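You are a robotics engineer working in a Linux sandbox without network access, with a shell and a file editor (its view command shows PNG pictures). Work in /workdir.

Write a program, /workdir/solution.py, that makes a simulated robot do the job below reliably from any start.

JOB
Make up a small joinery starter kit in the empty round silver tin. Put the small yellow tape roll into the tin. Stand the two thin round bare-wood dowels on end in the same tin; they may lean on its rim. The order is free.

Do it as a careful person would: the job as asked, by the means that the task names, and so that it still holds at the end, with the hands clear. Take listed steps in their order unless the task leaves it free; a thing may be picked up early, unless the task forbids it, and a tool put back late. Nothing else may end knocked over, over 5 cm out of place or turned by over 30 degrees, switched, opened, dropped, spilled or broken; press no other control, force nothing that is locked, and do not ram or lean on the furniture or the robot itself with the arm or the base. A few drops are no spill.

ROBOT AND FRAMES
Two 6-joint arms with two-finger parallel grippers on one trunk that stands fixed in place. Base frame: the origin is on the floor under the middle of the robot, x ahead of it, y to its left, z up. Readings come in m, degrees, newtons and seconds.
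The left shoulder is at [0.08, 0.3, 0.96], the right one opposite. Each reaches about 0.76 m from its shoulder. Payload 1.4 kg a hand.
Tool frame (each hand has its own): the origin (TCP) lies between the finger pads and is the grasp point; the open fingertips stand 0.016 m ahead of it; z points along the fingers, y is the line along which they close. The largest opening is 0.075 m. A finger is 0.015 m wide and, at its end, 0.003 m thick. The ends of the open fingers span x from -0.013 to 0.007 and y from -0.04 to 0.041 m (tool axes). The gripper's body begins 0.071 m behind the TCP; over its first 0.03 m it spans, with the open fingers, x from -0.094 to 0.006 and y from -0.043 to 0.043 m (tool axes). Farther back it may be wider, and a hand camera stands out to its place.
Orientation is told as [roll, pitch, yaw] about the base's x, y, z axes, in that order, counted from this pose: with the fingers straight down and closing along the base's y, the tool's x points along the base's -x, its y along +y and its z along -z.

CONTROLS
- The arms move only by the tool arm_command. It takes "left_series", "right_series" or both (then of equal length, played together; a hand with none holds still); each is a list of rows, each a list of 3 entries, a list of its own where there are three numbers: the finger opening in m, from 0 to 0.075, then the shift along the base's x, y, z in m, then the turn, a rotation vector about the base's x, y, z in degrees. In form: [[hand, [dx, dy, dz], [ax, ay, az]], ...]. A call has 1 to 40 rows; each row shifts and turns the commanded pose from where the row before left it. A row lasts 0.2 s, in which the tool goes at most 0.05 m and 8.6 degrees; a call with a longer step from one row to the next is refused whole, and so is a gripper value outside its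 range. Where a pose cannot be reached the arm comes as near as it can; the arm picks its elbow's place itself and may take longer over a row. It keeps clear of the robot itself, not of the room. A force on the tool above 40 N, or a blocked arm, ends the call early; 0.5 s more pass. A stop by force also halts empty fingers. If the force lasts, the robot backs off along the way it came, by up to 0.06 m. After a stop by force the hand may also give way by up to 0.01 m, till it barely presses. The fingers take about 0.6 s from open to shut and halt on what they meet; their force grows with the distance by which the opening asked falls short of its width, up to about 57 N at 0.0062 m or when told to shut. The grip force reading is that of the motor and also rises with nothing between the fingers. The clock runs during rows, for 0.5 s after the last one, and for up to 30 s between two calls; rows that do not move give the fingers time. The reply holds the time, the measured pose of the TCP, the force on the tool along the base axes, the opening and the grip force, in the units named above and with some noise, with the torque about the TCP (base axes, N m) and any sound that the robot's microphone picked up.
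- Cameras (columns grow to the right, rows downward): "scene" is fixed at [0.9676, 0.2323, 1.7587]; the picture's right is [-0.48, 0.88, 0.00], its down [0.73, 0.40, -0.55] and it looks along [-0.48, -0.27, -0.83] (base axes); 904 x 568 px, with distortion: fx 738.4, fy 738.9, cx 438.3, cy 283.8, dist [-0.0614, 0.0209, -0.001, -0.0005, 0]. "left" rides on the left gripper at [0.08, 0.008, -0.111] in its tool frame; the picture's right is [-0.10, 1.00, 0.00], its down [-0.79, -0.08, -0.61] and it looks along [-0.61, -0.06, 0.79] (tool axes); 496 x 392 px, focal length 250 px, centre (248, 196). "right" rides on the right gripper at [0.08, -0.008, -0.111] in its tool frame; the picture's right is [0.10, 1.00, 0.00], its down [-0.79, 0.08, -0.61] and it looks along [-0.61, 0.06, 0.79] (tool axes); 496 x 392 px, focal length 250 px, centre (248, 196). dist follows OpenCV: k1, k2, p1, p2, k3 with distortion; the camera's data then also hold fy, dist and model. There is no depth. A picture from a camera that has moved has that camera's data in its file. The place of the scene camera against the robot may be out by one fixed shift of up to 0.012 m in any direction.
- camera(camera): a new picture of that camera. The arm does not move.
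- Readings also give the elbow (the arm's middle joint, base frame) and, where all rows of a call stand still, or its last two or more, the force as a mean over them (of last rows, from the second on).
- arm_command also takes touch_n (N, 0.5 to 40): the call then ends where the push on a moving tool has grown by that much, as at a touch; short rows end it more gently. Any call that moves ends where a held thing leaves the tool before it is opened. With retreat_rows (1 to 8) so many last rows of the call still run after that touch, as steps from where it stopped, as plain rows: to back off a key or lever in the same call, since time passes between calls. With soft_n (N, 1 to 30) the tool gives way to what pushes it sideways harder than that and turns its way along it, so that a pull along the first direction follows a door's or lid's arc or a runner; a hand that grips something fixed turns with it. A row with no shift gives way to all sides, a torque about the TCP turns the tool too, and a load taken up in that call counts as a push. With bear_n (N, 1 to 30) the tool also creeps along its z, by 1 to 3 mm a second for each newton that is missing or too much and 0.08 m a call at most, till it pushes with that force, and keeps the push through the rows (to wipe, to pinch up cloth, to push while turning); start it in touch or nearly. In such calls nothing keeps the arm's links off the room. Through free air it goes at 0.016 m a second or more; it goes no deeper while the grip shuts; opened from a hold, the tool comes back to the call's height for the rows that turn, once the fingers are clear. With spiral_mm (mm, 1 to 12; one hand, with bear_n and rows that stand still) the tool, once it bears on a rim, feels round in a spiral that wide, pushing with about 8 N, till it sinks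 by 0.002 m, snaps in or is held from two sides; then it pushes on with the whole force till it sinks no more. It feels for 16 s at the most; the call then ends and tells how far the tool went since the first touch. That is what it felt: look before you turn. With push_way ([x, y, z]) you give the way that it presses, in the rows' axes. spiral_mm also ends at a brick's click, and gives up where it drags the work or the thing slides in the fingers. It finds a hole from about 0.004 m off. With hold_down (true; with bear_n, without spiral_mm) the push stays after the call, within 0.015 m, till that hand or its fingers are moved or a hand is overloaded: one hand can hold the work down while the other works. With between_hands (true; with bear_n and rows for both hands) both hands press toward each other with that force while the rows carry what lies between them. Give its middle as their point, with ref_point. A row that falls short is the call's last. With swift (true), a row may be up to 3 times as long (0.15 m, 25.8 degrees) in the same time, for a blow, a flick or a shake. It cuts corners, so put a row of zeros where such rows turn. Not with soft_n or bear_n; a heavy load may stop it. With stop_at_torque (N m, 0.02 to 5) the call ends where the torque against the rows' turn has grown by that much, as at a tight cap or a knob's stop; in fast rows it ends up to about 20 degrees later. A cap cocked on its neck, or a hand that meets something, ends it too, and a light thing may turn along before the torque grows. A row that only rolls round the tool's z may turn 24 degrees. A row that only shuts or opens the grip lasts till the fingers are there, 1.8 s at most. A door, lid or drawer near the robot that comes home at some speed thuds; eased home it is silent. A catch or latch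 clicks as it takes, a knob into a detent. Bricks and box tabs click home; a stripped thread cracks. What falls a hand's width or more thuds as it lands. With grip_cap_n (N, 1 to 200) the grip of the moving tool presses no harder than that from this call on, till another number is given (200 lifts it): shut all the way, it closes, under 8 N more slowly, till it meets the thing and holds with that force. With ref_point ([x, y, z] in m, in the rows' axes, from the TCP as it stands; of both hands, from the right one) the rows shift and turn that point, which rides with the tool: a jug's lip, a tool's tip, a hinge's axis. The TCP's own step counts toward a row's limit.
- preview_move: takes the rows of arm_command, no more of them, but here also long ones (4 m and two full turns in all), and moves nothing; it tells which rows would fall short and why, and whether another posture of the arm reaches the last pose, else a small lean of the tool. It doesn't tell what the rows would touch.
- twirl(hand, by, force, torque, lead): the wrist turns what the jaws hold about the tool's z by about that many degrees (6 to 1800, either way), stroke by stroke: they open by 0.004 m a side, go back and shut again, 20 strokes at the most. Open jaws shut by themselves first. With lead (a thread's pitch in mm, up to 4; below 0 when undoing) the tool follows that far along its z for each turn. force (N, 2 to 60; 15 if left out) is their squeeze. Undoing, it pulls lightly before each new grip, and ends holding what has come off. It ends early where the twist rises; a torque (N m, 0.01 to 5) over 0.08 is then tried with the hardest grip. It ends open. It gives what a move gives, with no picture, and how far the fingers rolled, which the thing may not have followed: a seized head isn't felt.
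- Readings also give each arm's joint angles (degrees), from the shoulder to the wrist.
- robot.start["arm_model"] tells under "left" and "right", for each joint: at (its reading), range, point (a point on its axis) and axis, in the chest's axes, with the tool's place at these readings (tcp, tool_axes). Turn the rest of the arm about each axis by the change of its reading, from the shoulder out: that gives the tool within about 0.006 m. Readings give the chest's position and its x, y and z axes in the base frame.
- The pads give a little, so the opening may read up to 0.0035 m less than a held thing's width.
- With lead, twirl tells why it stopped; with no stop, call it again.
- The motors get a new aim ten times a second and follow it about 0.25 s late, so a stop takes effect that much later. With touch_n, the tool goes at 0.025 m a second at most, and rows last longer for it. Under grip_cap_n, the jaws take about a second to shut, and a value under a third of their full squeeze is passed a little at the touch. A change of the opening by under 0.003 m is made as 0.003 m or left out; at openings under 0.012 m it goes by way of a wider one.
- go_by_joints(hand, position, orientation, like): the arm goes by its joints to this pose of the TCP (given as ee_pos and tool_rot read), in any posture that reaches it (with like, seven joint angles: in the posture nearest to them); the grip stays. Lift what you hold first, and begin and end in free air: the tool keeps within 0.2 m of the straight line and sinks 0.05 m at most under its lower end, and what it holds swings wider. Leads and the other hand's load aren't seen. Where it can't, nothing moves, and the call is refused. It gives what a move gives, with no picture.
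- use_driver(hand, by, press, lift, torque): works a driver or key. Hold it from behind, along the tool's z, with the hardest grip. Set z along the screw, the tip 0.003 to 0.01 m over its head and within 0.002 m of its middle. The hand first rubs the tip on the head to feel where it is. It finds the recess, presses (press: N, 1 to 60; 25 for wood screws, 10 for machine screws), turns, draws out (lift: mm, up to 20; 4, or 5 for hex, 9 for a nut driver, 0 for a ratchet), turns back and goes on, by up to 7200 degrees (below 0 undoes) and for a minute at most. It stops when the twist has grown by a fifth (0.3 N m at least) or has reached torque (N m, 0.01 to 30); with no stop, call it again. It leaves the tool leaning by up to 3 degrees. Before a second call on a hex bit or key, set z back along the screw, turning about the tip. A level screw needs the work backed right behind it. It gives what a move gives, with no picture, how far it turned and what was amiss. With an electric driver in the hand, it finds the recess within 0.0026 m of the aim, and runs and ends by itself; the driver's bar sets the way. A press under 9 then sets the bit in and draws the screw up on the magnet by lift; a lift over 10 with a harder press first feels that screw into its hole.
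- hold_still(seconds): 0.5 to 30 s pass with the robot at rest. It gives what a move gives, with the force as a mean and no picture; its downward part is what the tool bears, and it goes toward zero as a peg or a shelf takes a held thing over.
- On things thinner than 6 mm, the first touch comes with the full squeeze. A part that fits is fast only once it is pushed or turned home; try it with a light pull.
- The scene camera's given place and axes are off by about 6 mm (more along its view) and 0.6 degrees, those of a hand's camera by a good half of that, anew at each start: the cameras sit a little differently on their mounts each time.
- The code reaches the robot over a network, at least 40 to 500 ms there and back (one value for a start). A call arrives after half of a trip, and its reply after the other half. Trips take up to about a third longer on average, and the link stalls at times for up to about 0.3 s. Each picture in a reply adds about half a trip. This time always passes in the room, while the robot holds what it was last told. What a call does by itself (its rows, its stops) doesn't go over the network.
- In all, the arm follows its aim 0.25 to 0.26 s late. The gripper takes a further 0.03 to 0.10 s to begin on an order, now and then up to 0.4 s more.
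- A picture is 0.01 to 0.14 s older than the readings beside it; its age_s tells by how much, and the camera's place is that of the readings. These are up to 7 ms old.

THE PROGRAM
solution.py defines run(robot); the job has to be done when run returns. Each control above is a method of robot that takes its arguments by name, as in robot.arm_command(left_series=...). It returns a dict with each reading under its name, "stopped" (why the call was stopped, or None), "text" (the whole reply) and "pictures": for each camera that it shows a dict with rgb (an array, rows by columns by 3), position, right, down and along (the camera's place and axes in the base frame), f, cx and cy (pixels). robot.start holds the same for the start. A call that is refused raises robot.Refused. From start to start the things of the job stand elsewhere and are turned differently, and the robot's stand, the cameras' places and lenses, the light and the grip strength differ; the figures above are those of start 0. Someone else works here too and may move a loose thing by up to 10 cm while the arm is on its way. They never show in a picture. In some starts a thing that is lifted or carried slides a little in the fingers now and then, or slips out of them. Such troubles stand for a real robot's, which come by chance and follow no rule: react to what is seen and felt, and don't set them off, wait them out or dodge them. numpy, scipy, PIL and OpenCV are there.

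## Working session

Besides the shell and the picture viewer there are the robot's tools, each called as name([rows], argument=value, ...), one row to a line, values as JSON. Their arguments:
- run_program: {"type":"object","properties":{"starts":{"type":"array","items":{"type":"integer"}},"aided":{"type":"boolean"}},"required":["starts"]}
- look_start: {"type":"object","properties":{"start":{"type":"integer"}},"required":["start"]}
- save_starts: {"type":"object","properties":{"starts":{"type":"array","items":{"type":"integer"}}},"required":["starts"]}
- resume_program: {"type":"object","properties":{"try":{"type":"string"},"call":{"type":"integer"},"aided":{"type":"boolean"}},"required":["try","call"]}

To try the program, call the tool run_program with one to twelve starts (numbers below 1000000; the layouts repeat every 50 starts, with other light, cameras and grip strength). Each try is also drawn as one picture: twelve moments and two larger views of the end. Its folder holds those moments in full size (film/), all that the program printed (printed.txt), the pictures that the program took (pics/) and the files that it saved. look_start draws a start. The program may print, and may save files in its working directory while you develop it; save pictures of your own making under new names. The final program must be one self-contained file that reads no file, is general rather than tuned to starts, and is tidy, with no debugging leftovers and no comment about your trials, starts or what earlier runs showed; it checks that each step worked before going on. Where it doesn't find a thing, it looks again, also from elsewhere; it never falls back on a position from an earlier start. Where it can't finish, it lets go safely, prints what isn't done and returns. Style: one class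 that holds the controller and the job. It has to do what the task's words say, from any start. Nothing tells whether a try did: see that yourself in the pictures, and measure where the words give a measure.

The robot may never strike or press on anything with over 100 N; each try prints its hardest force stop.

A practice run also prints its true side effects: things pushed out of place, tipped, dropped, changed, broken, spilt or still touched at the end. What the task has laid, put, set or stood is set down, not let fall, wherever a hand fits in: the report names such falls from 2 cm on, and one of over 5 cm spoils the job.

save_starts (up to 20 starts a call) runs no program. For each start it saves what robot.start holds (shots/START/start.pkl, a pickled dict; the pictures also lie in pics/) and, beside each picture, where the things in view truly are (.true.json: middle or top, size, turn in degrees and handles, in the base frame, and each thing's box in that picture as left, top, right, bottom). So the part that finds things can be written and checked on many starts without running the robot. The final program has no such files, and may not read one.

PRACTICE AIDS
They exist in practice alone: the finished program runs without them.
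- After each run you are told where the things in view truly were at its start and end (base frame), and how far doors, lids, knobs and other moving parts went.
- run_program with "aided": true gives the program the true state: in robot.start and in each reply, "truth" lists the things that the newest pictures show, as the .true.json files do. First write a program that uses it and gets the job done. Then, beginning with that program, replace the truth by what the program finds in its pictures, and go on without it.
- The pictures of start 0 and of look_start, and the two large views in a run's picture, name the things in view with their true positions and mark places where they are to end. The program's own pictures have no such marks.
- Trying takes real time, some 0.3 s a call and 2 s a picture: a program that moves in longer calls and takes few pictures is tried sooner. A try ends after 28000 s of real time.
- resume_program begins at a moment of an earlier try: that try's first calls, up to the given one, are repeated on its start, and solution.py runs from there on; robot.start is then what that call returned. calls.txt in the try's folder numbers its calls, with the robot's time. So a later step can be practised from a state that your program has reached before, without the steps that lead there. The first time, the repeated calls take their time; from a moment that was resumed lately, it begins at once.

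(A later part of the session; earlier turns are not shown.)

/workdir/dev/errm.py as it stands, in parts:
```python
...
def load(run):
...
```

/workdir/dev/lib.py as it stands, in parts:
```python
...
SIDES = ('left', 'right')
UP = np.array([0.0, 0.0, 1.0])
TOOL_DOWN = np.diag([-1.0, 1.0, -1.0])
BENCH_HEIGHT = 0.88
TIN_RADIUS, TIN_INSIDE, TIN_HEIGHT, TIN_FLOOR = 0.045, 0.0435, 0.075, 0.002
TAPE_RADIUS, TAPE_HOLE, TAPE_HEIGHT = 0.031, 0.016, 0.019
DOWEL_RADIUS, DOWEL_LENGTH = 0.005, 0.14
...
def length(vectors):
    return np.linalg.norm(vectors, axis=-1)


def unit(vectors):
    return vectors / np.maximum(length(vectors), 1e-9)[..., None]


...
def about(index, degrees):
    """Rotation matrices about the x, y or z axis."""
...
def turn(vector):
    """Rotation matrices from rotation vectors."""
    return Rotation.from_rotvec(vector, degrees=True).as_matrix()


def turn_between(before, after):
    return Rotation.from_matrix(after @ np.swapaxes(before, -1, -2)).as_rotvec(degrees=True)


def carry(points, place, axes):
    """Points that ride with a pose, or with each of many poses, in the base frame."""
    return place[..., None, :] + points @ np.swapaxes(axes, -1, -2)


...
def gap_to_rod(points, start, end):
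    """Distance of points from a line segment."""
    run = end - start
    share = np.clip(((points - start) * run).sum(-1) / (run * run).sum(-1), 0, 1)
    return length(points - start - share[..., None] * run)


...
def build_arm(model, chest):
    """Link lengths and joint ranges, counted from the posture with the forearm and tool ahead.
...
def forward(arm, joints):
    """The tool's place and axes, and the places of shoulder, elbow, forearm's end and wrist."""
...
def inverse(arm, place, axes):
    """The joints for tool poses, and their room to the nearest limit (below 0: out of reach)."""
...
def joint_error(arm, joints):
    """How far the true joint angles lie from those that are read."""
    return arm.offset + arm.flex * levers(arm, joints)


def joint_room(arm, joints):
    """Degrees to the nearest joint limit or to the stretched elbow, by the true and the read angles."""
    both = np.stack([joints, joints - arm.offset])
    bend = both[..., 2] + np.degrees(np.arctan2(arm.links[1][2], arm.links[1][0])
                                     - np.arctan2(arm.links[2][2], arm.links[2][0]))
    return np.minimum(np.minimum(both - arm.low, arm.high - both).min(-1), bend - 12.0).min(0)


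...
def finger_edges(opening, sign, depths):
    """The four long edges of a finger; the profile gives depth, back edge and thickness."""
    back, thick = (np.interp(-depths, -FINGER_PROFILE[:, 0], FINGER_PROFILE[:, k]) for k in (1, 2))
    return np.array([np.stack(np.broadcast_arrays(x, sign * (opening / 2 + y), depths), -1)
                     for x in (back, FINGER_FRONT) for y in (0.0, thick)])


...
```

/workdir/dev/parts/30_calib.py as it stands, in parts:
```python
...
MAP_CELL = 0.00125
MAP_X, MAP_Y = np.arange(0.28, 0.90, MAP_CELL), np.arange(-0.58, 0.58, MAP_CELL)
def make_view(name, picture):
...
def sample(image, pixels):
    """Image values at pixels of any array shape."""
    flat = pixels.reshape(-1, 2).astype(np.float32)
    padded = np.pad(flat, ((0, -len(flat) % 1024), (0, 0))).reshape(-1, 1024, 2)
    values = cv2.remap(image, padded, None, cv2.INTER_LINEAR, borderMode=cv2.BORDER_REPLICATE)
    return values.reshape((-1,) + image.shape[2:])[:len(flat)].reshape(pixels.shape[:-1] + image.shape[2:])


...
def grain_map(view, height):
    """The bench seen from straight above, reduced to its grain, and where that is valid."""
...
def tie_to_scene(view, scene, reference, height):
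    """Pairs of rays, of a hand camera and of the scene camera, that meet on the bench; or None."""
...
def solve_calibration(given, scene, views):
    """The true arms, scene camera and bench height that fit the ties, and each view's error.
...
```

View /workdir/start0/pics/000_scene.png

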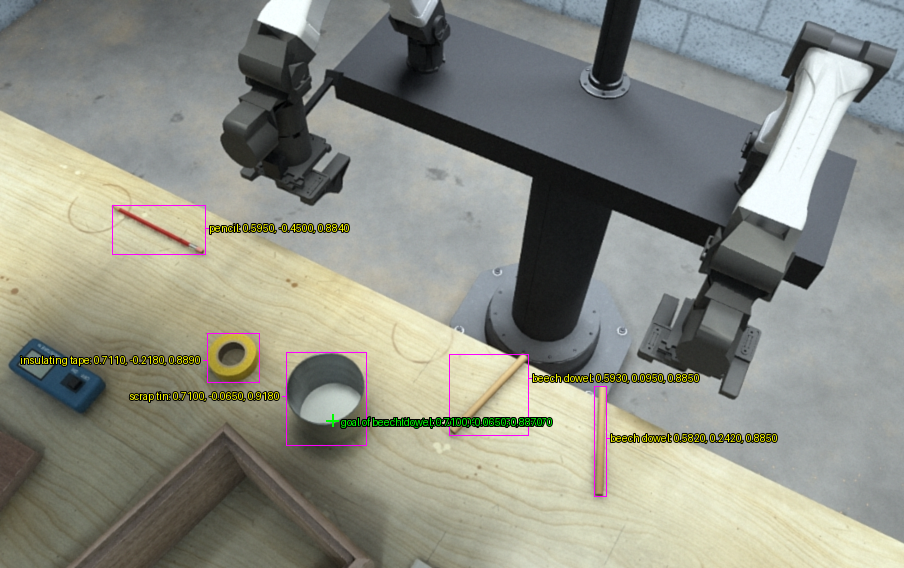

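```bash
cd /workdir/dev; cat exlib.py | tail -90; cat ties.py; cat t4.py; cat mont.py; cat build.sh
```

```text
    return out


class Arm:
    """Closed-form kinematics; joints are yaw, shoulder, elbow, pitch, swing, roll in degrees."""
    MOVING = [0, 1, 3, 4, 5, 6]
    ZERO = np.array([0.0, 0.0, 0.0, 90.0, 0.0, 90.0, 0.0])
    AHEAD = np.array([[0.0, 0.0, 1.0], [0.0, 1.0, 0.0], [-1.0, 0.0, 0.0]])

    def __init__(self, model, chest):
        spin, shift, points, axes = np.eye(3), np.array(chest, float), [], []
        for k in self.MOVING:
            point, axis = np.array(model['point'][k]), np.array(model['axis'][k])
            points.append(spin @ point + shift)
            axes.append(spin @ axis)
            step = turn(axis / np.linalg.norm(axis), self.ZERO[k] - model['at'][k])
            shift, spin = shift + spin @ (point - step @ point), spin @ step
        tcp = spin @ model['tcp'] + shift
        self.sign = np.sign([axes[k][i] for k, i in enumerate((2, 1, 1, 1, 2, 0))])
        self.base = np.array([points[0][0], points[0][1], points[1][2]])
        wrist = np.array([points[4][0], self.base[1], points[5][2]])
        self.links = np.diff([self.base, points[1], points[2], points[3], wrist], axis=0) * [1, 0, 1]
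        self.tool = (tcp - wrist) * [1, 0, 1]
        ends = (np.array(model['range'])[self.MOVING].T - self.ZERO[self.MOVING]) * self.sign
        self.low, self.high = ends.min(0), ends.max(0)

    def joints(self, reading):
        return (np.array(reading) - self.ZERO)[self.MOVING] * self.sign

    def forward(self, q):
        """Tool place, tool axes and the places of shoulder, elbow, forearm end and wrist."""
        q = np.asarray(q, float)
        yaw = about(2, q[..., 0])
        frames = [yaw] + [yaw @ about(1, q[..., 1:k].sum(-1)) for k in (2, 3, 4)]
        chain = self.base + np.cumsum([f @ link for f, link in zip(frames, self.links)], axis=0)
        hand = frames[-1] @ about(2, q[..., 4]) @ about(0, q[..., 5])
        return chain[-1] + hand @ self.tool, hand @ self.AHEAD, chain

    def inverse(self, place, axes):
        """Joints for tool poses, and the least distance to a joint's end (below 0 if out of reach)."""
        hand = axes @ self.AHEAD.T
        wrist = place - hand @ self.tool - self.base
        yaw = np.degrees(np.arctan2(wrist[..., 1], wrist[..., 0]))
        local = about(2, -yaw) @ hand
        pitch = np.arctan2(-local[..., 2, 0], local[..., 0, 0])
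        swing = np.arcsin(np.clip(local[..., 1, 0], -1, 1))
        roll = np.arctan2(-local[..., 1, 2], local[..., 1, 1])
        inner, upper, fore, outer = (complex(link[0], -link[2]) for link in self.links)
        goal = np.hypot(wrist[..., 0], wrist[..., 1]) - 1j * wrist[..., 2] - inner - outer * np.exp(1j * pitch)
        cosine = (abs(goal) ** 2 - abs(upper) ** 2 - abs(fore) ** 2) / (2 * abs(upper) * abs(fore))
        bend = np.arccos(np.clip(cosine, -1, 1))
        elbow = bend - np.angle(fore / upper)
        shoulder = np.angle(goal / (upper + fore * np.exp(1j * elbow)))
        q = np.stack([yaw, *np.degrees([shoulder, elbow, pitch - shoulder - elbow, swing, roll])], -1)
        room = np.minimum(q - self.low, self.high - q).min(-1)
        return q, np.where(abs(cosine) < 1, np.minimum(room, np.degrees(bend) - 8.0), -90.0)
import pickle,time
def rpy2R(rpy): return Rotation.from_euler('xyz',rpy,degrees=True).as_matrix()@TOOL_DOWN
class Ex:
    def __init__(s,robot):
        s.r=robot; s.last=robot.start; s.log=[('start',None,robot.start)]
        s.arm={h:Arm(robot.start['arm_model'][h],robot.start['chest position']) for h in('left','right')}
        s.cmd={h:s.pose(h) for h in('left','right')}; s.open={'left':.075,'right':.075}
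    def pose(s,h): return np.array(s.last[h+'_ee_pos']),rpy2R(s.last[h+'_tool_rot'])
    def call(s,name,**k):
        r=getattr(s.r,name)(**k); s.log.append((name,k,r))
        if 'left_ee_pos' in r: s.last=r
        return r
    def pic(s,*c):
        for n in c: s.call('camera',camera=n)
    def move(s,h,p,R,step=.03,ang=6,hold=0,op=None,lin=False,quiet=False,**k):
        if op is not None: s.open[h]=op
        A=s.arm[h];p=np.array(p,float); p0,Rr=s.cmd[h]
        q0,_=A.inverse(p0,Rr); q1,m=A.inverse(p,R)
        if m<0: print('UNREACHABLE',h,p,q1.round(),m); return
        for n in range(1,40):
            u=np.linspace(0,1,n+1)
            if lin:
                P=p0+u[:,None]*(p-p0); Q=Rotation.from_rotvec(u[:,None]*Rotation.from_matrix(R@Rr.T).as_rotvec()).as_matrix()@Rr
            else: P,Q,_=A.forward(q0+u[:,None]*(q1-q0))
            d=np.diff(P,axis=0); rv=Rotation.from_matrix(Q[1:]@Q[:-1].transpose(0,2,1)).as_rotvec(degrees=True)
            if np.linalg.norm(d,axis=1).max()<=step and np.linalg.norm(rv,axis=1).max()<=ang: break
        rows=[[s.open[h],a.tolist(),b.tolist()] for a,b in zip(d,rv)]+[[s.open[h],[0,0,0],[0,0,0]]]*hold
        r=s.call('arm_command',**{h+'_series':rows},**k); s.cmd[h]=(p,R)
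        q,Q=s.pose(h)
        if not quiet: print(len(s.log)-1,h,'t',r['time'],'to',np.round(p,3),'err',np.round((q-p)*1e3,1),'rot',np.round(Rotation.from_matrix(Q@R.T).as_rotvec(degrees=True),1),'F',r[h+'_force'],'op',r[h+'_opening'],r[h+'_grasp_force'],r['stopped'],[k+':'+str(v) for k,v in r.items() if ('reach' in k or 'sound' in k or 'clear' in k)])
        return r
    def save(s): pickle.dump(s.log,open('log.pkl','wb'))
def ypr(yaw,pitch,roll=0):
    return about(2,yaw)@about(1,-pitch)@TOOL_DOWN@about(2,roll)
from lib import *
import pickle,sys,time
def rpy2R(rpy): return Rotation.from_euler('xyz',rpy,degrees=True).as_matrix()@TOOL_DOWN
def loadrun(run):
    L=pickle.load(open(run+'/log.pkl','rb'));st=L[0][2]
    arms={h:build_arm(st['arm_model'][h],st['chest position']) for h in SIDES}
    for h in SIDES:
        v=make_view(h,st['pictures'][h]);R=rpy2R(st[h+'_tool_rot']);arms[h].mount=(R.T@(v.place-st[h+'_ee_pos']),R.T@v.axes)
    W=[make_view(k['camera'],r['pictures'][k['camera']]) for n,k,r in L if n=='camera']
    for v in W:
        if v.name!='scene':
            a=arms[v.name];R=v.axes@a.mount[1].T;v.joints=inverse(a,v.place-R@a.mount[0],R)[0]
    return st,arms,W
if __name__=='__main__':
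  for s in(4,9,12,16):
    run=f'../runs/004_start{s}';st,arms,W=loadrun(run);ref=grain_map(W[0],.88)[0];t=time.time()
    for v in W[1:]: v.tie=tie_to_scene(v,W[0],ref,.88)
    print(sum(v.tie is None for v in W[1:]),(time.time()-t)/52)
    pickle.dump((st,arms,W),open(run+'/ties.pkl','wb'))
from ba import *
from mont import mont
ims=[]
for s in(4,9,12,16):
    st,arms,W=pickle.load(open(f'../runs/004_start{s}/ties.pkl','rb'));f=pickle.load(open(f'../runs/004_start{s}/fit.pkl','rb'))
    W=W[:1]+W[1:13]+W[27:39]
    for v in W:
        if v.name=='scene': v.place,v.axes=f.scene;add_features(v)
        else:
            p,R,_=forward(arms[v.name],v.joints+f.offset[v.name]);m=f.mount[v.name];v.place,v.axes=p+R@m[0],R@m[1];add_features(v,(p,R),.075)
    print(s,[(t['name'][-4:],t['centre'][:2],t['yaw']) for t in st['truth'][:4]])
    for kind in('tin','tape','dowel'):
        for VV in(W,W[:1]):
            t=time.time();F=search(kind,VV,f.bench);print('  ',kind,len(VV),'%.1fs'%(time.time()-t),[(np.round(a.x,3).tolist(),round(float(a.score),2)) for a in F[:2+(kind=='dowel')]])
        F=search(kind,W,f.bench)[0];E=[]
        for v in W[1:]:
            a=fit_thing(kind,[v],F.x,f.bench,.006)
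            if a.score>.4:E.append(np.r_[(a.x-F.x)[:2]*1e3,a.score])
        print('      single',len(E),np.mean(E,0),np.std(E,0),np.abs(E).max(0))
    b=bare_bench(W,f.bench);im=sample(W[0].rgb,project(W[0],map_points(f.bench)))[...,::-1].copy();im[~b]//=3;ims.append(im)
mont(ims,'m1.png',2,1)
import sys,cv2,numpy as np
def mont(files,out,cols=3,scale=1.0,labels=None):
    ims=[]
    for i,f in enumerate(files):
        im=cv2.imread(f) if isinstance(f,str) else f
        im=cv2.resize(im,None,fx=scale,fy=scale,interpolation=cv2.INTER_AREA if scale<1 else cv2.INTER_CUBIC)
        lab=labels[i] if labels else (f[-32:] if isinstance(f,str) else str(i))
        cv2.putText(im,lab,(3,14),0,0.45,(0,0,0),3);cv2.putText(im,lab,(3,14),0,0.45,(0,255,255),1)
        ims.append(im)
    h=max(i.shape[0] for i in ims);w=max(i.shape[1] for i in ims)
    rows=(len(ims)+cols-1)//cols
    M=np.zeros((rows*h,cols*w,3),np.uint8)
    for i,im in enumerate(ims):
        M[i//cols*h:i//cols*h+im.shape[0],i%cols*w:i%cols*w+im.shape[1]]=im
    cv2.imwrite(out,M)
if __name__=='__main__':
    mont(sys.argv[4:],sys.argv[1],int(sys.argv[2]),float(sys.argv[3]))
#!/bin/bash
cd /workdir/dev; cat parts/*.py > lib.py; cp lib.py ../solution.py
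```

```bash
cd /workdir; python3 - <<'E'
import json,glob,numpy as np
for s in range(20):
    d={}
    for f in glob.glob(f'shots/{s}/pics/*.true.json'):
        t=json.load(open(f))
        t=t if isinstance(t,list) else t.get('things',t)
        for e in t:
            d[(e['name'],tuple(np.round(e.get('centre',e.get('top')),3)))]=e
    if s==0: print(json.dumps(list(d.values()))[:2500])
    print(s,' '.join(f"{k[0].split()[-1]}({k[1][0]:.2f},{k[1][1]:.2f}{','+str(round(e.get('yaw',0))) if 'dowel' in k[0] else ''})" for k,e in sorted(d.items(),key=lambda a:a[0][0])))
E
```

```text
[{"name": "insulating tape", "centre": [0.711, -0.218, 0.889], "size": [0.062, 0.062, 0.019], "yaw": -136.0, "tilt": 0, "foot_top_z": [0.88, 0.899]}, {"name": "scrap tin", "centre": [0.71, -0.065, 0.918], "size": [0.092, 0.09, 0.075], "yaw": 69.0, "tilt": 0, "foot_top_z": [0.88, 0.955], "box": [0, 365, 56, 392]}, {"name": "beech dowel", "centre": [0.582, 0.242, 0.885], "size": [0.14, 0.01, 0.01], "yaw": 21.0, "tilt": 0, "foot_top_z": [0.88, 0.89]}, {"name": "beech dowel", "centre": [0.593, 0.095, 0.885], "size": [0.14, 0.01, 0.01], "yaw": 166.0, "tilt": 0, "foot_top_z": [0.88, 0.89], "box": [58, 306, 104, 366]}, {"name": "pencil", "centre": [0.595, -0.45, 0.884], "size": [0.172, 0.008, 0.008], "yaw": -90.0, "tilt": 0, "foot_top_z": [0.88, 0.888]}, {"name": "blast gate", "centre": [0.569, 0.53, 0.64], "handles": [[0.537, 0.53, 0.64]], "moves": "slides", "axis": [-1.0, 0.0, 0.0], "now": 0.0, "shut_open": [0.0, 0.07], "box": [379, 136, 407, 179]}]
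0 dowel(0.58,0.24,21) dowel(0.59,0.10,166) gate(0.57,0.53) tape(0.71,-0.22) pencil(0.59,-0.45) tin(0.71,-0.07)
1 dowel(0.59,0.27,68) dowel(0.40,0.18,72) gate(0.42,0.58) tape(0.56,-0.14) switch(0.69,-0.31) meter(0.69,-0.36) pencil(0.45,-0.40) tin(0.47,-0.01)
2 dowel(0.40,0.24,114) dowel(0.56,0.18,-78) gate(0.42,0.58) tape(0.54,-0.30) switch(0.69,-0.31) meter(0.69,-0.36) pencil(0.45,-0.40) tin(0.53,-0.12)
3 dowel(0.61,0.19,142) dowel(0.68,0.01,14) gate(0.57,0.53) tape(0.56,-0.22) pencil(0.59,-0.45) tin(0.70,-0.12)
4 dowel(0.58,0.27,-62) dowel(0.59,0.06,72) gate(0.42,0.53) tape(0.44,-0.26) switch(0.69,-0.36) meter(0.69,-0.41) pencil(0.45,-0.45) tin(0.44,0.03)
5 dowel(0.65,0.23,-13) dowel(0.52,0.07,104) gate(0.52,0.58) tape(0.66,-0.21) meter(0.80,-0.36) pencil(0.55,-0.40) tin(0.62,0.00)
6 dowel(0.46,0.20,-12) dowel(0.47,0.13,0) gate(0.37,0.58) tape(0.36,-0.24) switch(0.65,-0.31) meter(0.65,-0.36) pencil(0.40,-0.40) block(0.67,-0.61) tin(0.47,0.02)
7 dowel(0.43,0.14,-152) dowel(0.58,0.07,125) gate(0.42,0.53) tape(0.50,-0.29) switch(0.69,-0.36) meter(0.69,-0.41) pencil(0.45,-0.45) tin(0.48,-0.11)
8 dowel(0.55,0.37,-48) dowel(0.61,0.11,-74) gate(0.42,0.63) tape(0.42,-0.08) switch(0.69,-0.26) meter(0.69,-0.31) pencil(0.45,-0.35) tin(0.47,0.11)
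9 dowel(0.49,0.38,-52) dowel(0.55,0.14,-62) gate(0.37,0.63) tape(0.53,-0.19) switch(0.65,-0.26) meter(0.65,-0.31) pencil(0.40,-0.35) block(0.67,-0.56) tin(0.52,-0.00)
10 dowel(0.49,0.20,49) dowel(0.59,0.12,-116) gate(0.42,0.48) tape(0.60,-0.29) switch(0.69,-0.41) meter(0.69,-0.46) pencil(0.45,-0.50) tin(0.51,-0.18)
11 dowel(0.53,0.18,14) dowel(0.46,0.10,36) gate(0.37,0.53) tape(0.43,-0.25) switch(0.65,-0.36) meter(0.65,-0.41) pencil(0.40,-0.45) tin(0.49,-0.04)
12 dowel(0.45,0.27,-44) dowel(0.58,0.14,-127) gate(0.42,0.58) tape(0.56,-0.18) switch(0.69,-0.31) meter(0.69,-0.36) pencil(0.45,-0.40) tin(0.47,-0.04)
13 dowel(0.43,0.26,-67) dowel(0.46,0.08,-65) gate(0.37,0.58) tape(0.51,-0.30) switch(0.65,-0.31) meter(0.65,-0.36) pencil(0.40,-0.40) tin(0.43,-0.07)
14 dowel(0.51,0.25,-50) dowel(0.52,0.16,2) gate(0.37,0.58) tape(0.49,-0.30) switch(0.65,-0.31) meter(0.65,-0.36) pencil(0.40,-0.40) tin(0.45,-0.11)
15 dowel(0.57,0.30,101) dowel(0.55,0.15,5) gate(0.42,0.63) tape(0.55,-0.09) switch(0.69,-0.26) meter(0.69,-0.31) pencil(0.45,-0.35) tin(0.43,0.06)
16 dowel(0.58,0.34,-101) dowel(0.55,0.15,-4) gate(0.42,0.58) tape(0.56,-0.30) switch(0.69,-0.31) meter(0.69,-0.36) pencil(0.45,-0.40) tin(0.51,-0.14)
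17 dowel(0.53,0.22,150) dowel(0.57,0.14,3) gate(0.52,0.58) tape(0.66,-0.24) switch(0.80,-0.31) meter(0.80,-0.36) pencil(0.55,-0.40) tin(0.60,-0.09)
18 dowel(0.53,0.18,-150) dowel(0.56,0.10,9) gate(0.42,0.53) tape(0.54,-0.15) pencil(0.45,-0.45) tin(0.54,-0.03)
19 dowel(0.52,0.23,-170) dowel(0.51,0.11,165) gate(0.42,0.58) tape(0.56,-0.28) switch(0.69,-0.31) meter(0.69,-0.36) pencil(0.45,-0.40) tin(0.52,-0.02)
```

```bash
cd /workdir/dev; python3 - <<'E'
from ties import *
st,arms,W=pickle.load(open('../runs/004_start4/ties.pkl','rb'))
a=arms['left'];np.set_printoptions(precision=4,suppress=True)
print(a.base,a.links,a.tool,a.low,a.high,a.mount)
print([k for k in st])
L=pickle.load(open('../runs/004_start4/log.pkl','rb'))
print([r['text'] for n,k,r in L if n=='arm_command'][5])
f=pickle.load(open('../runs/004_start4/fit.pkl','rb'));print(vars(f).keys())
E
cat ba.py | head -40; cat t5.py | head -40
```

```text
[0.06 0.3  0.96] [[ 0.02  -0.     0.   ]
 [-0.     0.     0.264]
 [ 0.245 -0.     0.06 ]
 [ 0.074 -0.     0.   ]] [ 0.1663 -0.     -0.044 ] [-173.  -88.  -88.  -88.  -88. -118.] [148. 118.  85.  88.  88. 118.] (array([ 0.0803,  0.0074, -0.1115]), array([[-0.1001, -0.7878, -0.6078],
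       [ 0.995 , -0.0789, -0.0615],
       [ 0.0005, -0.6109,  0.7917]]))
['stopped', 'text', 'time', 'left_ee_pos', 'left_tool_rot', 'left_force', 'left_torque', 'left_opening', 'left_grasp_force', 'left_joint angles', 'left_elbow', 'right_ee_pos', 'right_tool_rot', 'right_force', 'right_torque', 'right_opening', 'right_grasp_force', 'right_joint angles', 'right_elbow', 'chest position', 'chest axes', 'truth', 'pictures', 'arm_model']
time: 13.2
left_ee_pos: [0.372, 0.1225, 1.0301]
left_tool_rot: [0.8, -32.3, -23.9]
left_force: [-4.4, 2.3, -4.5]
left_torque: [-0.07, -0.1, 0.07]
left_opening: 0.075
left_grasp_force: 0.0
left_joint angles: [31.0, -0.3, 0.0, 96.6, 51.7, 94.6, 6.0]
left_elbow: [0.076, 0.2901, 1.2241]
right_ee_pos: [0.2795, -0.4201, 1.0486]
right_tool_rot: [-0.3, -19.2, -29.6]
right_force: [0.6, 0.9, -1.0]
right_torque: [-0.02, 0.02, -0.01]
right_opening: 0.075
right_grasp_force: 0.1
right_joint angles: [-28.5, -10.8, 0.0, 98.3, 73.3, 90.7, 1.1]
right_elbow: [0.0338, -0.2859, 1.219]
left joints allow a turn about the tool's z of: [130.0, -110.0]
chest position: [-0.0, -0.0, 0.96]
chest axes: [[1.0, 0.0, 0.0], [0.0, 1.0, 0.0], [0.0, 0.0, 1.0]]
dict_keys(['scene', 'bench', 'arms'])
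from ties import *
np.set_printoptions(precision=2,suppress=True,linewidth=170)
def grav(A,q):
    def U(q):
        p,R,ch=forward(A,q)
        return 1.5*ch[1][...,2]+.8*ch[2][...,2]+.45*ch[3][...,2]+.7*(p+R@[-.04,0,-.10])[...,2]
    return np.stack([-(U(q+e)-U(q-e))/2*57.3*9.81 for e in np.eye(6)],-1)
def ba(arms,S,V,sag=None,zs=20,fs=1e-3,ms=3):
    D={h:[np.array([getattr(v.tie,k) for v in V if v.name==h]) for k in('rays','scene_rays','weight')]+[np.array([v.joints for v in V if v.name==h])] for h in SIDES}
    G={h:grav(arms[h],D[h][3]) for h in SIDES}
    def cam(x,h,q,g):
        y=x[7:19] if h=='left' else x[19:31];a=arms[h]
        p,R,_=forward(a,q+y[:6]+g*(x[31:37] if sag is None else sag));return p+R@(a.mount[0]+y[6:9]*1e-3),R@turn(y[9:12])@a.mount[1],p,R
    sd=np.r_[[10]*3,[.6]*3,zs,np.tile([1.5,1,1,3,2,3]+[ms]*3+[.3]*3,2),[.5]*6,fs]
    def res(x):
        out=[];z=.88+x[6]*1e-3
        for h in SIDES:
            r,sr,w,q=D[h];p,R,_,_=cam(x,h,q,G[h])
            a=meet_level(p[:,None],(r*[1+x[37]*.01,1+x[37]*.01,1])@R.transpose(0,2,1),z);b=meet_level(S.place+x[:3]*1e-3,sr@(turn(x[3:6])@S.axes).T,z)
            out.append(apply(w,(a-b)[...,:2]).ravel()/.002)
        return np.r_[np.concatenate(out),x/sd]
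    o=least_squares(res,np.zeros(38),x_scale=sd)
    return o.x,o.fun[:-38].std()*2,cam
if __name__=='__main__':
  for s in(4,9,12,16):
    st,arms,W=pickle.load(open(f'../runs/004_start{s}/ties.pkl','rb'))
    for sag,fs in((np.zeros(6),1e-3),(None,1e-3),(None,2)):
        x,r,_=ba(arms,W[0],W[1:],sag,fs=fs);print(s,'rms %.2f'%r,'scene',x[:6],'z %.1f'%x[6],'sag',x[31:37],'f%.2f'%x[37]);print('      ',x[7:19],x[19:31])
from ba import *
import copy
def ba2(arms,S,V,use):
    D={h:[np.array([getattr(v.tie,k) for v in V if v.name==h]) for k in('rays','scene_rays','weight')]+[np.array([v.joints for v in V if v.name==h])] for h in SIDES}
    G={h:grav(arms[h],D[h][3]) for h in SIDES}
    DQ={h:np.sign(np.diff(np.r_[D[h][3][:1]*0,D[h][3]],axis=0)) for h in SIDES}
    TP={h:find_finger_tips([v for v in V if v.name==h],arms[h].mount) for h in SIDES}
    e=1e-4
    per=[2,1,1,3,2,3]+[4]*3+[.3]*3+[10 if 'T' in use else e]*3+[1 if 'R' in use else e]*2+[3 if 'L' in use else e]*4+[.5 if 'A' in use else e]*2
    sd=np.r_[[10]*3,[.6]*3,20,[.5 if 'G' in use else e]*6,[.3 if 'B' in use else e]*6,per,per];n=len(per)
    def res(x):
        x=x*sd;out=[];z=.88+x[6]*1e-3
        for k,h in enumerate(SIDES):
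            r,sr,w,q=D[h];y=x[19+k*n:19+k*n+n];a=copy.copy(arms[h])
            a.links=a.links+np.array([[y[17],0,0],[0,0,y[18]],[y[19],0,0],[y[20],0,0]])*1e-3
            p,R,_=forward(a,q+y[:6]+G[h]*x[7:13]+DQ[h]*x[13:19])
            Q=turn([y[15],y[16],0]);p=(p-a.base)@Q.T+a.base+y[12:15]*1e-3;R=Q@R
            eye=a.mount[0]+y[6:9]*1e-3;look=turn(y[9:12])@a.mount[1]
            A=meet_level((p+R@eye)[:,None],r@(R@look).transpose(0,2,1),z);b=meet_level(S.place+x[:3]*1e-3,sr@(turn(x[3:6])@S.axes).T,z)
            out.append(apply(w,(A-b)[...,:2]).ravel()/.002)
            t=(FINGER_TIPS-eye)@look;out.append((t[:,:2]/t[:,2:]-TP[h]).ravel()/.0015)
        return np.r_[np.concatenate(out),x/sd]
    o=least_squares(res,np.zeros(len(sd)));x=o.x*sd
    return x,o.fun[:-len(sd)].std()*2,n
for s in(4,9,12,16):
    st,arms,W=pickle.load(open(f'../runs/004_start{s}/ties.pkl','rb'));V=[v for v in W[1:] if v.tie]
    for use in('','T','TR','TRL','TRGB','TRLGB'):
        x,r,n=ba2(arms,W[0],V,use);print(s,use,'rms %.2f'%r,end=' | ')
        if use in('TRLGB',):
            print('\n  scene',x[:7],'G',x[7:13],'B',x[13:19])
            for k in(0,1):y=x[19+k*n:19+k*n+n];print('   off',y[:6],'T',y[12:15],'R',y[15:17],'L',y[17:21])
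```

```bash
cd /workdir/dev; cat > parts/50_plan.py <<'E'
# ---------------------------------------------------------------- room to move

CLUTTER_HEIGHT = 0.125
HAND_BODY = np.array([[x, y, -0.086, 0.021] for x in (-0.085, -0.06, -0.035, -0.01) for y in (-0.03, 0.0, 0.03)]
                     + [[-0.044, 0.0, z, 0.038] for z in (-0.12, -0.15)]
                     + [[x, 0.0, -0.115, 0.015] for x in (0.01, 0.035, 0.06)] + [[0.086, 0.0, -0.119, 0.028]])
LINK_RADIUS = 0.05


def balls(centres, radius):
    centres = np.reshape(centres, (-1, 3))
    return np.column_stack([centres, np.full(len(centres), radius)])


def hand_balls(opening):
    """Balls that stand for the hand, as rows of x, y, z and radius in the tool frame."""
    edges = np.array([finger_edges(opening, sign, np.linspace(0.016, -0.071, 12)) for sign in (-1, 1)])
    faces = [edges[:, 1, 3:] * share + edges[:, 3, 3:] * (1 - share) for share in (0.25, 0.5, 0.75)]
    return np.vstack([balls(edges, 0.0), balls(faces, 0.0), HAND_BODY])


def arm_balls(arm, joints, riding):
    """Centres and radii of the balls of the links and of those that ride with the tool."""
    place, axes, chain = forward(arm, joints)
    links = [chain[k] + share * (chain[k + 1] - chain[k]) for k, share in
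             [(0, 0.5), (1, 0.0), (1, 0.25), (1, 0.5), (1, 0.75), (2, 0.0), (2, 1.0)]]
    return (np.concatenate([np.stack(links, -2), carry(riding[:, :3], place, axes)], -2),
            np.concatenate([np.full(len(links), LINK_RADIUS), riding[:, 3]]))


def arm_rods(arm, joints):
    """Rods of start, end and radius that enclose an arm and its hand."""
    place, axes, chain = forward(arm, joints)
    tip, body, lens = carry(np.array([[0.0, 0.0, -0.02], [-0.044, 0.0, -0.09], [0.07, 0.0, -0.115]]), place, axes)
    line = [*chain, body, tip]
    return [(a, b, LINK_RADIUS + 0.01) for a, b in zip(line, line[1:])] + [(body, lens, LINK_RADIUS)]


def gaps(world, points):
    """The distance of points from the nearest thing on or above the bench."""
    cells = (points[..., 1::-1] - [MAP_Y[0], MAP_X[0]]) / MAP_CELL
    out = np.maximum(sample(world.clutter, cells), points[..., 2] - world.bench - CLUTTER_HEIGHT)
    for top, radius in world.drums:
        out = np.minimum(out, np.maximum(length((points - top)[..., :2]) - radius, points[..., 2] - top[2]))
    for start, end, radius in world.rods:
        out = np.minimum(out, gap_to_rod(points, start, end) - radius)
    return out


def clearance(world, arm, joints, riding, bench=True):
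    """The least distance of an arm from the things about it and, if asked, from the bench."""
    centres, radii = arm_balls(arm, joints, riding)
    room = gaps(world, centres)
    return ((np.minimum(room, centres[..., 2] - world.bench) if bench else room) - radii).min(-1)


def plan_path(world, arm, start, end, riding, rng, margin=0.025):
    """Joint angles along a way that is short and keeps clear, or None."""
    place = forward(arm, np.array([start, end]))[0]
    share = np.linspace(0, 1, 12 + int(length(place[1] - place[0]) / 0.03 + abs(end - start).max() / 8))[:, None]
    straight = start + share * (end - start)
    direct = clearance(world, arm, straight, riding)
    wanted = np.minimum(margin, np.minimum(direct[0] + 0.1 * share[:, 0], direct[-1] + 0.1 * share[::-1, 0]) - 0.003)
    if (direct >= wanted).all():
        return straight
    for spread in (12.0, 25.0, 40.0):
        swerve = rng.normal(size=(60, 1, 6)) * spread
        paths = straight + swerve * np.sin(np.pi * share).clip(0) ** 0.7
        paths = paths[joint_room(arm, paths[:, 1:-1]).min(-1) > 1.0]
        if len(paths):
            lack = (wanted - clearance(world, arm, paths, riding)).max(-1).clip(0)
            best = np.argmin(length(np.diff(forward(arm, paths)[0], axis=1)).sum(-1) + 60 * lack)
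            if lack[best] < 0.008:
                return paths[best]
    return None


def viewpoints(arm, targets, rng, distances=(0.2, 0.36)):
    """Random postures in which the hand camera sees targets past the fingers, and its places."""
    count, away = len(targets), targets - arm.base
    yaw = np.degrees(np.arctan2(away[:, 1], away[:, 0])) + rng.uniform(-70, 70, count)
    axes = about(2, yaw) @ about(1, -rng.uniform(0, 80, count)) @ TOOL_DOWN @ about(2, rng.uniform(-110, 110, count))
    lens = targets - axes @ unit(np.array([-0.25, 0.0, 1.0])) * rng.uniform(*distances, (count, 1))
    joints, room = inverse(arm, lens - axes @ arm.mount[0], axes)
    sight = unit(targets - lens)
    good = (room > 6) & (sight[:, 2] < -0.62) & (joints[:, 1] > -35)
    return joints[good], lens[good]


E
cat > parts/60_class.py <<'E'
# ---------------------------------------------------------------- the controller and the job

WIDE, AJAR = 0.075, 0.04
PARKED = {'left': np.array([65.0, -20.0, 20.0, 60.0, 0.0, 0.0]),
          'right': np.array([-65.0, -20.0, 20.0, 60.0, 0.0, 0.0])}
OTHER = {'left': 'right', 'right': 'left'}


class KitMaker:
    """Moves the arms, keeps track of the things on the bench and makes up the kit."""

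    def __init__(self, robot):
        self.robot, self.reading = robot, robot.start
        self.rng = np.random.default_rng(1)
        self.given = {}
        for side in SIDES:
            arm = self.given[side] = build_arm(robot.start['arm_model'][side], robot.start['chest position'])
            camera, (place, axes) = make_view(side, robot.start['pictures'][side]), self.read_pose(side)
            arm.mount = (axes.T @ (camera.place - place), axes.T @ camera.axes)
        self.arms, self.scene, self.bench = self.given, None, BENCH_HEIGHT
        self.clutter = np.full((len(MAP_X), len(MAP_Y)), -1.0, np.float32)
        self.opening = dict.fromkeys(SIDES, WIDE)
        self.load = dict.fromkeys(SIDES, np.zeros((0, 4)))
        self.tin, self.tape, self.lying, self.standing = None, None, [], []

    # ------------------------------------------------------------ moving

    def read_pose(self, side):
        turned = Rotation.from_euler('xyz', self.reading[side + '_tool_rot'], degrees=True)
        return np.array(self.reading[side + '_ee_pos']), turned.as_matrix() @ TOOL_DOWN

    def read_joints(self, side):
        return inverse(self.given[side], *self.read_pose(side))[0]

    def joints(self, side):
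        read = self.read_joints(side)
        return read + joint_error(self.arms[side], read)

    def pose(self, side):
        return forward(self.arms[side], self.joints(side))[:2]

    def command(self, side, rows, **options):
        """Plays rows of shift and turn; False if the arm was stopped."""
        rows = [[self.opening[side], np.round(row[:3], 5).tolist(), np.round(row[3:], 3).tolist()] for row in rows]
        for first in range(0, len(rows), 40):
            self.reading = self.robot.arm_command(**{side + '_series': rows[first:first + 40]}, **options)
            if self.reading['stopped']:
                return False
        return True

    def follow(self, side, path, pace=1.0, **options):
        """Goes along true joint angles that begin where the arm is."""
        def steps(joints):
            place, axes, _ = forward(self.given[side], joints)
            return np.hstack([np.diff(place, axis=0), turn_between(axes[:-1], axes[1:])])

        path = path - joint_error(self.arms[side], path - joint_error(self.arms[side], path))
        fine = steps(path)
        effort = np.append(0, np.cumsum(np.maximum(length(fine[:, :3]) / 0.04, length(fine[:, 3:]) / 7) / pace + 1e-6))
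        marks = np.linspace(0, effort[-1], int(effort[-1]) + 2)
        return self.command(side, steps(np.stack([np.interp(marks, effort, q) for q in path.T], -1)), **options)

    def slide(self, side, place, axes=None, pace=0.4, **options):
        """Goes straight to a pose, as far as the joints allow."""
        here, facing = self.pose(side)
        share = np.linspace(0, 1, 13)[:, None]
        spin = np.zeros(3) if axes is None else turn_between(facing, axes)
        path, room = inverse(self.arms[side], here + share * (place - here), turn(share * spin) @ facing)
        path = path[np.cumprod(room >= min(room[0], 0.0)) > 0]
        return len(path) > 1 and self.follow(side, path, pace, **options)

    def settle(self, side, place, axes, within=0.001):
        """Goes to a pose nearby and makes up for the arm's lag."""
        for _ in range(5):
            here, facing = self.pose(side)
            if length(place - here) < within and length(turn_between(facing, axes)) < 1.0:
                break
            if not self.slide(side, place, axes):
                return False
        return True

    def grip(self, side, opening):
        """Sets the fingers and gives the opening that they come to."""
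        self.opening[side] = float(np.clip(opening, 0.0, WIDE))
        self.command(side, np.zeros((3, 6)))
        return self.reading[side + '_opening']

    def world(self, side=None, without=()):
        """What an arm has to keep clear of, but for the things given."""
        def counts(thing):
            return thing is not None and not any(thing is other for other in without)

        drums = [(self.tin + TIN_HEIGHT * UP, TIN_RADIUS)] if counts(self.tin) else []
        drums += [(self.tape + TAPE_HEIGHT / 2 * UP, TAPE_RADIUS)] if counts(self.tape) else []
        rods = [(*ends, DOWEL_RADIUS) for ends in self.lying + self.standing if counts(ends)]
        if side:
            other = OTHER[side]
            rods += arm_rods(self.arms[other], self.joints(other))
            if len(self.load[other]):
                rods.append((*carry(self.load[other][[0, -1], :3], *self.pose(other)), 0.03))
        return Record(bench=self.bench, clutter=self.clutter, drums=drums, rods=rods)

    def riding(self, side):
        return np.vstack([hand_balls(self.reading[side + '_opening']), self.load[side]])

    def travel(self, side, joints):
        """Goes to a posture by a clear way; False if there is none or the arm was stopped."""
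        path = plan_path(self.world(side), self.arms[side], self.joints(side), joints, self.riding(side), self.rng)
        return path is not None and self.follow(side, path, 0.7 if len(self.load[side]) else 1.0)

    def park(self, side):
        if abs(self.joints(side) - PARKED[side]).max() > 5:
            self.travel(side, PARKED[side])

    # ------------------------------------------------------------ calibrating

    def picture(self, camera):
        return make_view(camera, self.robot.camera(camera=camera)['pictures'][camera])

    def tour(self, side, scene, grain, count):
        """Pictures of the bench from widely different postures, each tied to the scene camera."""
        arm, across = self.arms[side], 1 if side == 'left' else -1
        targets = self.rng.uniform([0.5, -0.15, self.bench], [0.7, 0.32, self.bench], (1500, 3)) * [1, across, 1]
        postures, _ = viewpoints(arm, targets, self.rng, (0.24, 0.36))
        postures = postures[clearance(self.world(side), arm, postures, self.riding(side)) > 0.015]
        chosen, views = [self.rng.integers(len(postures))], []
        while len(chosen) < count:
            apart = length((postures[:, None] - postures[chosen]) / postures.std(0)).min(-1)
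            chosen.append(np.argsort(apart)[-1 - len(apart) // 20])
        while chosen:
            posture = postures[chosen.pop(np.argmin(abs(postures[chosen] - self.joints(side)).max(-1)))]
            if self.travel(side, posture):
                self.command(side, np.zeros((1, 6)))
                view = self.picture(side)
                view.joints, view.tie = self.read_joints(side), tie_to_scene(view, scene, grain, BENCH_HEIGHT)
                views.append(view)
        self.park(side)
        return views

    def calibrate(self):
        """Finds how arms and cameras truly lie to each other; gives the pictures taken for it."""
        for side in SIDES:
            place, axes = self.pose(side)
            self.slide(side, place + 0.06 * UP)
            self.slide(side, np.array([0.3, place[1], self.bench + 0.17]), pace=0.8)
            self.park(side)
        scene, views = self.picture('scene'), []
        grain = grain_map(scene, BENCH_HEIGHT)[0]
        for side in SIDES:
            for count in (13, 6, 6):
                views += self.tour(side, scene, grain, count)
                if sum(view.name == side and view.tie is not None for view in views) >= 11:
                    break
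        tied = [view for view in views if view.tie is not None]
        if min(sum(view.name == side for view in tied) for side in SIDES) < 4:
            raise RuntimeError('the cameras could not be calibrated')
        fit = solve_calibration(self.given, scene, tied)
        limit = max(0.0015, 2.5 * np.median([view.error for view in tied]))
        if any(view.error > limit for view in tied):
            fit = solve_calibration(self.given, scene, [view for view in tied if view.error <= limit])
        self.arms, self.scene, self.bench = fit.arms, fit.scene, fit.bench
        return [scene] + views
E
cat > dev_cal.py <<'E'


def run(robot):
    import pickle, time
    t=time.process_time()
    k = KitMaker(robot)
    calls=[]
    orig=k.command
    def command(side,rows,**o):
        r=orig(side,rows,**o); calls.append((side,len(rows),k.reading['stopped'],[x for x in k.reading if 'reach' in x or 'clear' in x])); return r
    k.command=command
    views = k.calibrate()
    del k.command
    print('t',k.reading['time'],'cpu',round(time.process_time()-t),'views',len(views),'untied',sum(v.tie is None for v in views[1:]),'err',np.round(sorted(v.error*1e3 for v in views[1:] if v.tie)[-4:],1),'bench',round(k.bench,4),[c for c in calls if c[2] or c[3]])
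    k.robot=None
    pickle.dump((vars(k),views),open('state.pkl','wb'))
E
sed -i 's/USUAL_FLEX = .*/USUAL_FLEX = np.array([0.0, 1.4, 0.8, 1.4, 5.5, 4.0])/' parts/30_calib.py
cat > build.sh <<'E'
#!/bin/bash
cd /workdir/dev; cat parts/*.py > lib.py; cat lib.py $1 > ../solution.py
E
./build.sh dev_cal.py; python3 - <<'E'
import sys;sys.path.insert(0,'/workdir/dev')
from lib import *
import pickle,time
st=pickle.load(open('/workdir/shots/0/start.pkl','rb'))
k=KitMaker(Record(start=st))
for side in SIDES:
    arm=k.arms[side]
    print(forward(arm,PARKED[side])[0],clearance(k.world(side),arm,PARKED[side],k.riding(side)))
    targets = k.rng.uniform([0.5, -0.15, .88], [0.7, 0.32, .88], (1500, 3))*[1,1 if side=='left' else -1,1]
    p,l=viewpoints(arm,targets,k.rng,(.24,.36));c=clearance(k.world(),arm,p,k.riding(side));print(len(p),(c>.015).sum());p=p[c>.015];print(p.min(0).round(),p.max(0).round())
E
```

```text
[0.16868926 0.53265598 1.03810438] 0.015747971164788654
149 24
[-48.  -4. -44.  53. -27. -84.] [ 12.  34.   1.  81.  24. 111.]
[ 0.16870335 -0.53268618  1.03813753] 0.015781118751116652
131 19
[ -14.   -9.  -41.   52.  -21. -108.] [ 47.  29.  12.  82.  21. 101.]
```

```bash
cd /workdir/dev; python3 - <<'E'
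import sys;sys.path.insert(0,'/workdir/dev')
from lib import *
import pickle,time
st=pickle.load(open('/workdir/shots/0/start.pkl','rb'))
k=KitMaker(Record(start=st))
for side in ['left']:
    arm=k.arms[side]
    targets = k.rng.uniform([0.48, -0.15, .88], [0.72, 0.35, .88], (8000, 3))*[1,1 if side=='left' else -1,1]
    p,l=viewpoints(arm,targets,k.rng,(.26,.44));c=clearance(k.world(),arm,p,k.riding(side));print(len(p),(c>.01).sum());p=p[c>.01];print(p.min(0).round(),p.max(0).round(),p.std(0))
st,arms,W=pickle.load(open('../runs/004_start4/ties.pkl','rb'))
p=np.array([v.joints for v in W[1:27]]);print(p.min(0).round(),p.max(0).round(),p.std(0));print(np.round([v.place[2] for v in W[1:27]],2))
E
```

```text
626 321
[ -75.  -35.  -52.   29.  -43. -111.] [ 37.  37.  38.  82.  45. 112.] [19.14131104 15.50080357 18.95491905 11.57326979 17.23458603 66.58847512]
[-66. -31. -52.  22. -44. -86.] [24. 41. 44. 80. 40. 57.] [24.07488122 16.81569082 22.13986075 13.28988664 22.79493121 37.73518948]
[1.1  1.08 1.14 1.1  1.07 1.15 1.13 1.07 1.08 1.16 1.16 1.15 1.15 1.18
 1.15 1.09 1.13 1.1  1.08 1.13 1.11 1.08 1.08 1.11 1.15 1.13]
```

```bash
cd /workdir/dev; python3 - <<'E'
import re
p='parts/60_class.py';s=open(p).read()
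s=s.replace("self.rng.uniform([0.5, -0.15, self.bench], [0.7, 0.32, self.bench], (1500, 3))","self.rng.uniform([0.5, -0.15, self.bench], [0.72, 0.35, self.bench], (12000, 3))").replace("(0.24, 0.36))","(0.26, 0.42))").replace("self.riding(side)) > 0.015]","self.riding(side)) > 0.01]")
open(p,'w').write(s)
E
./build.sh dev_cal.py
```

```text
(no output)
```

run_program(starts=[0,1,3,6,16], aided=true)

```text
start 0: the program ran to its end; ended at 131 s after 87 calls; force stops 0; side effects: none; picture: runs/005_start0/film.png
truly, at the start (base frame, m): insulating tape middle [0.711, -0.218, 0.889], turned -136.0 degrees; scrap tin middle [0.71, -0.065, 0.918], turned 69.0 degrees; beech dowel middle [0.582, 0.242, 0.885], turned 21.0 degrees; beech dowel middle [0.593, 0.095, 0.885], turned 166.0 degrees; pencil middle [0.595, -0.45, 0.884], turned -90.0 degrees; blast gate middle [0.569, 0.53, 0.64], slid to 0.0 (shut 0.0, open 0.07)
truly, at the end (base frame, m): insulating tape middle [0.711, -0.218, 0.889], turned -136.0 degrees; scrap tin middle [0.71, -0.065, 0.918], turned 69.0 degrees; beech dowel middle [0.582, 0.242, 0.885], turned 21.0 degrees; beech dowel middle [0.593, 0.095, 0.885], turned 166.0 degrees
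truly, parts that move: blast gate slides from 0 (shut) to 70 (open) mm: 0 at the start, 0 to 0 on the way, 0 at the end; meter switch slides from 0 (shut) to 12 (open) mm: 0 at the start, 0 to 0 on the way, 0 at the end
t 130.6 cpu 22 views 27 untied 0 err [0.7 0.7 0.9 1.9] bench 0.8834 []

start 1: the program ran to its end; ended at 126 s after 87 calls; force stops 0; side effects: none; picture: runs/005_start1/film.png
truly, at the start (base frame, m): insulating tape middle [0.565, -0.138, 0.889], turned 79.0 degrees; scrap tin middle [0.47, -0.008, 0.918], turned 61.0 degrees; beech dowel middle [0.586, 0.274, 0.885], turned 68.0 degrees; beech dowel middle [0.401, 0.177, 0.885], turned 72.0 degrees; pencil middle [0.445, -0.4, 0.884], turned -90.0 degrees; blast gate middle [0.419, 0.58, 0.64], slid to 0.0 (shut 0.0, open 0.07); meter switch middle [0.695, -0.309, 0.91], slid to 0.0 (shut 0.0, open 0.012); moisture meter middle [0.695, -0.356, 0.893], turned -90.0 degrees
truly, at the end (base frame, m): insulating tape middle [0.565, -0.138, 0.889], turned 79.0 degrees; scrap tin middle [0.47, -0.008, 0.918], turned 61.0 degrees; beech dowel middle [0.586, 0.274, 0.885], turned 68.0 degrees; beech dowel middle [0.401, 0.177, 0.885], turned 72.0 degrees; pencil middle [0.445, -0.4, 0.884], turned -90.0 degrees
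truly, parts that move: blast gate slides from 0 (shut) to 70 (open) mm: 0 at the start, 0 to 0 on the way, 0 at the end; meter switch slides from 0 (shut) to 12 (open) mm: 0 at the start, 0 to 0 on the way, 0 at the end
t 126.2 cpu 21 views 27 untied 0 err [0.7 0.8 0.9 1.1] bench 0.8807 []

start 3: the program ran to its end; ended at 161 s after 87 calls; force stops 0; side effects: none; picture: runs/005_start3/film.png
truly, at the start (base frame, m): insulating tape middle [0.563, -0.224, 0.889], turned 142.0 degrees; scrap tin middle [0.699, -0.124, 0.918], turned 147.0 degrees; beech dowel middle [0.614, 0.187, 0.885], turned 142.0 degrees; beech dowel middle [0.682, 0.005, 0.885], turned 14.0 degrees; pencil middle [0.595, -0.45, 0.884], turned -90.0 degrees; blast gate middle [0.569, 0.53, 0.64], slid to 0.0 (shut 0.0, open 0.07)
truly, at the end (base frame, m): insulating tape middle [0.563, -0.224, 0.889], turned 142.0 degrees; scrap tin middle [0.699, -0.124, 0.918], turned 147.0 degrees; beech dowel middle [0.614, 0.187, 0.885], turned 142.0 degrees; beech dowel middle [0.682, 0.005, 0.885], turned 14.0 degrees
truly, parts that move: blast gate slides from 0 (shut) to 70 (open) mm: 0 at the start, 0 to 0 on the way, 0 at the end; meter switch slides from 0 (shut) to 12 (open) mm: 0 at the start, 0 to 0 on the way, 0 at the end
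t 160.5 cpu 22 views 27 untied 1 err [0.6 0.7 0.8 0.9] bench 0.8789 []

start 6: the program ran to its end; ended at 128 s after 87 calls; force stops 0; side effects: none; picture: runs/005_start6/film.png
truly, at the start (base frame, m): insulating tape middle [0.364, -0.241, 0.889], turned -140.0 degrees; scrap tin middle [0.474, 0.021, 0.918], turned 139.0 degrees; beech dowel middle [0.461, 0.197, 0.885], turned -12.0 degrees; beech dowel middle [0.47, 0.13, 0.885], turned 0.0 degrees; pencil middle [0.395, -0.4, 0.884], turned -90.0 degrees; blast gate middle [0.369, 0.58, 0.64], slid to 0.0 (shut 0.0, open 0.07); moisture meter middle [0.645, -0.356, 0.893], turned -90.0 degrees; meter switch middle [0.645, -0.309, 0.91], slid to 0.0 (shut 0.0, open 0.012); sanding block middle [0.67, -0.61, 0.895], turned -10.0 degrees
truly, at the end (base frame, m): insulating tape middle [0.364, -0.241, 0.889], turned -140.0 degrees; scrap tin middle [0.474, 0.021, 0.918], turned 139.0 degrees; beech dowel middle [0.461, 0.197, 0.885], turned -12.0 degrees; beech dowel middle [0.47, 0.13, 0.885], turned 0.0 degrees; pencil middle [0.395, -0.4, 0.884], turned -90.0 degrees
truly, parts that move: blast gate slides from 0 (shut) to 70 (open) mm: 0 at the start, 0 to 0 on the way, 0 at the end; meter switch slides from 0 (shut) to 12 (open) mm: 0 at the start, 0 to 0 on the way, 0 at the end; sanding disc turns from 0 (shut) to 360 (open) degrees: 0 at the start, 0 to 0 on the way, 0 at the end
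t 128.3 cpu 20 views 27 untied 1 err [0.9 0.9 0.9 1.2] bench 0.8789 []

start 16: the program ran to its end; ended at 182 s after 106 calls; force stops 0; side effects: none; picture: runs/005_start16/film.png
truly, at the start (base frame, m): insulating tape middle [0.559, -0.301, 0.889], turned 131.0 degrees; scrap tin middle [0.508, -0.138, 0.918], turned 58.0 degrees; beech dowel middle [0.579, 0.335, 0.885], turned -101.0 degrees; beech dowel middle [0.549, 0.146, 0.885], turned -4.0 degrees; pencil middle [0.445, -0.4, 0.884], turned -90.0 degrees; meter switch middle [0.695, -0.309, 0.91], slid to 0.0 (shut 0.0, open 0.012); blast gate middle [0.419, 0.58, 0.64], slid to 0.0 (shut 0.0, open 0.07); moisture meter middle [0.695, -0.356, 0.893], turned -90.0 degrees
truly, at the end (base frame, m): insulating tape middle [0.559, -0.301, 0.889], turned 131.0 degrees; scrap tin middle [0.508, -0.138, 0.918], turned 58.0 degrees; beech dowel middle [0.579, 0.335, 0.885], turned -101.0 degrees; beech dowel middle [0.549, 0.146, 0.885], turned -4.0 degrees; pencil middle [0.445, -0.4, 0.884], turned -90.0 degrees
truly, parts that move: meter switch slides from 0 (shut) to 12 (open) mm: 0 at the start, 0 to 0 on the way, 0 at the end; blast gate slides from 0 (shut) to 70 (open) mm: 0 at the start, 0 to 0 on the way, 0 at the end; fence lock turns from 0 (shut) to 90 (open) degrees: 0 at the start, 0 to 0 on the way, 0 at the end; sanding disc turns from 0 (shut) to 360 (open) degrees: 0 at the start, 0 to 0 on the way, 0 at the end; sander fence slides from 0 (shut) to 60 (open) mm: 0 at the start, 0 to 0 on the way, 0 at the end
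t 181.7 cpu 27 views 33 untied 7 err [0.8 0.9 0.9 0.9] bench 0.8809 []
```

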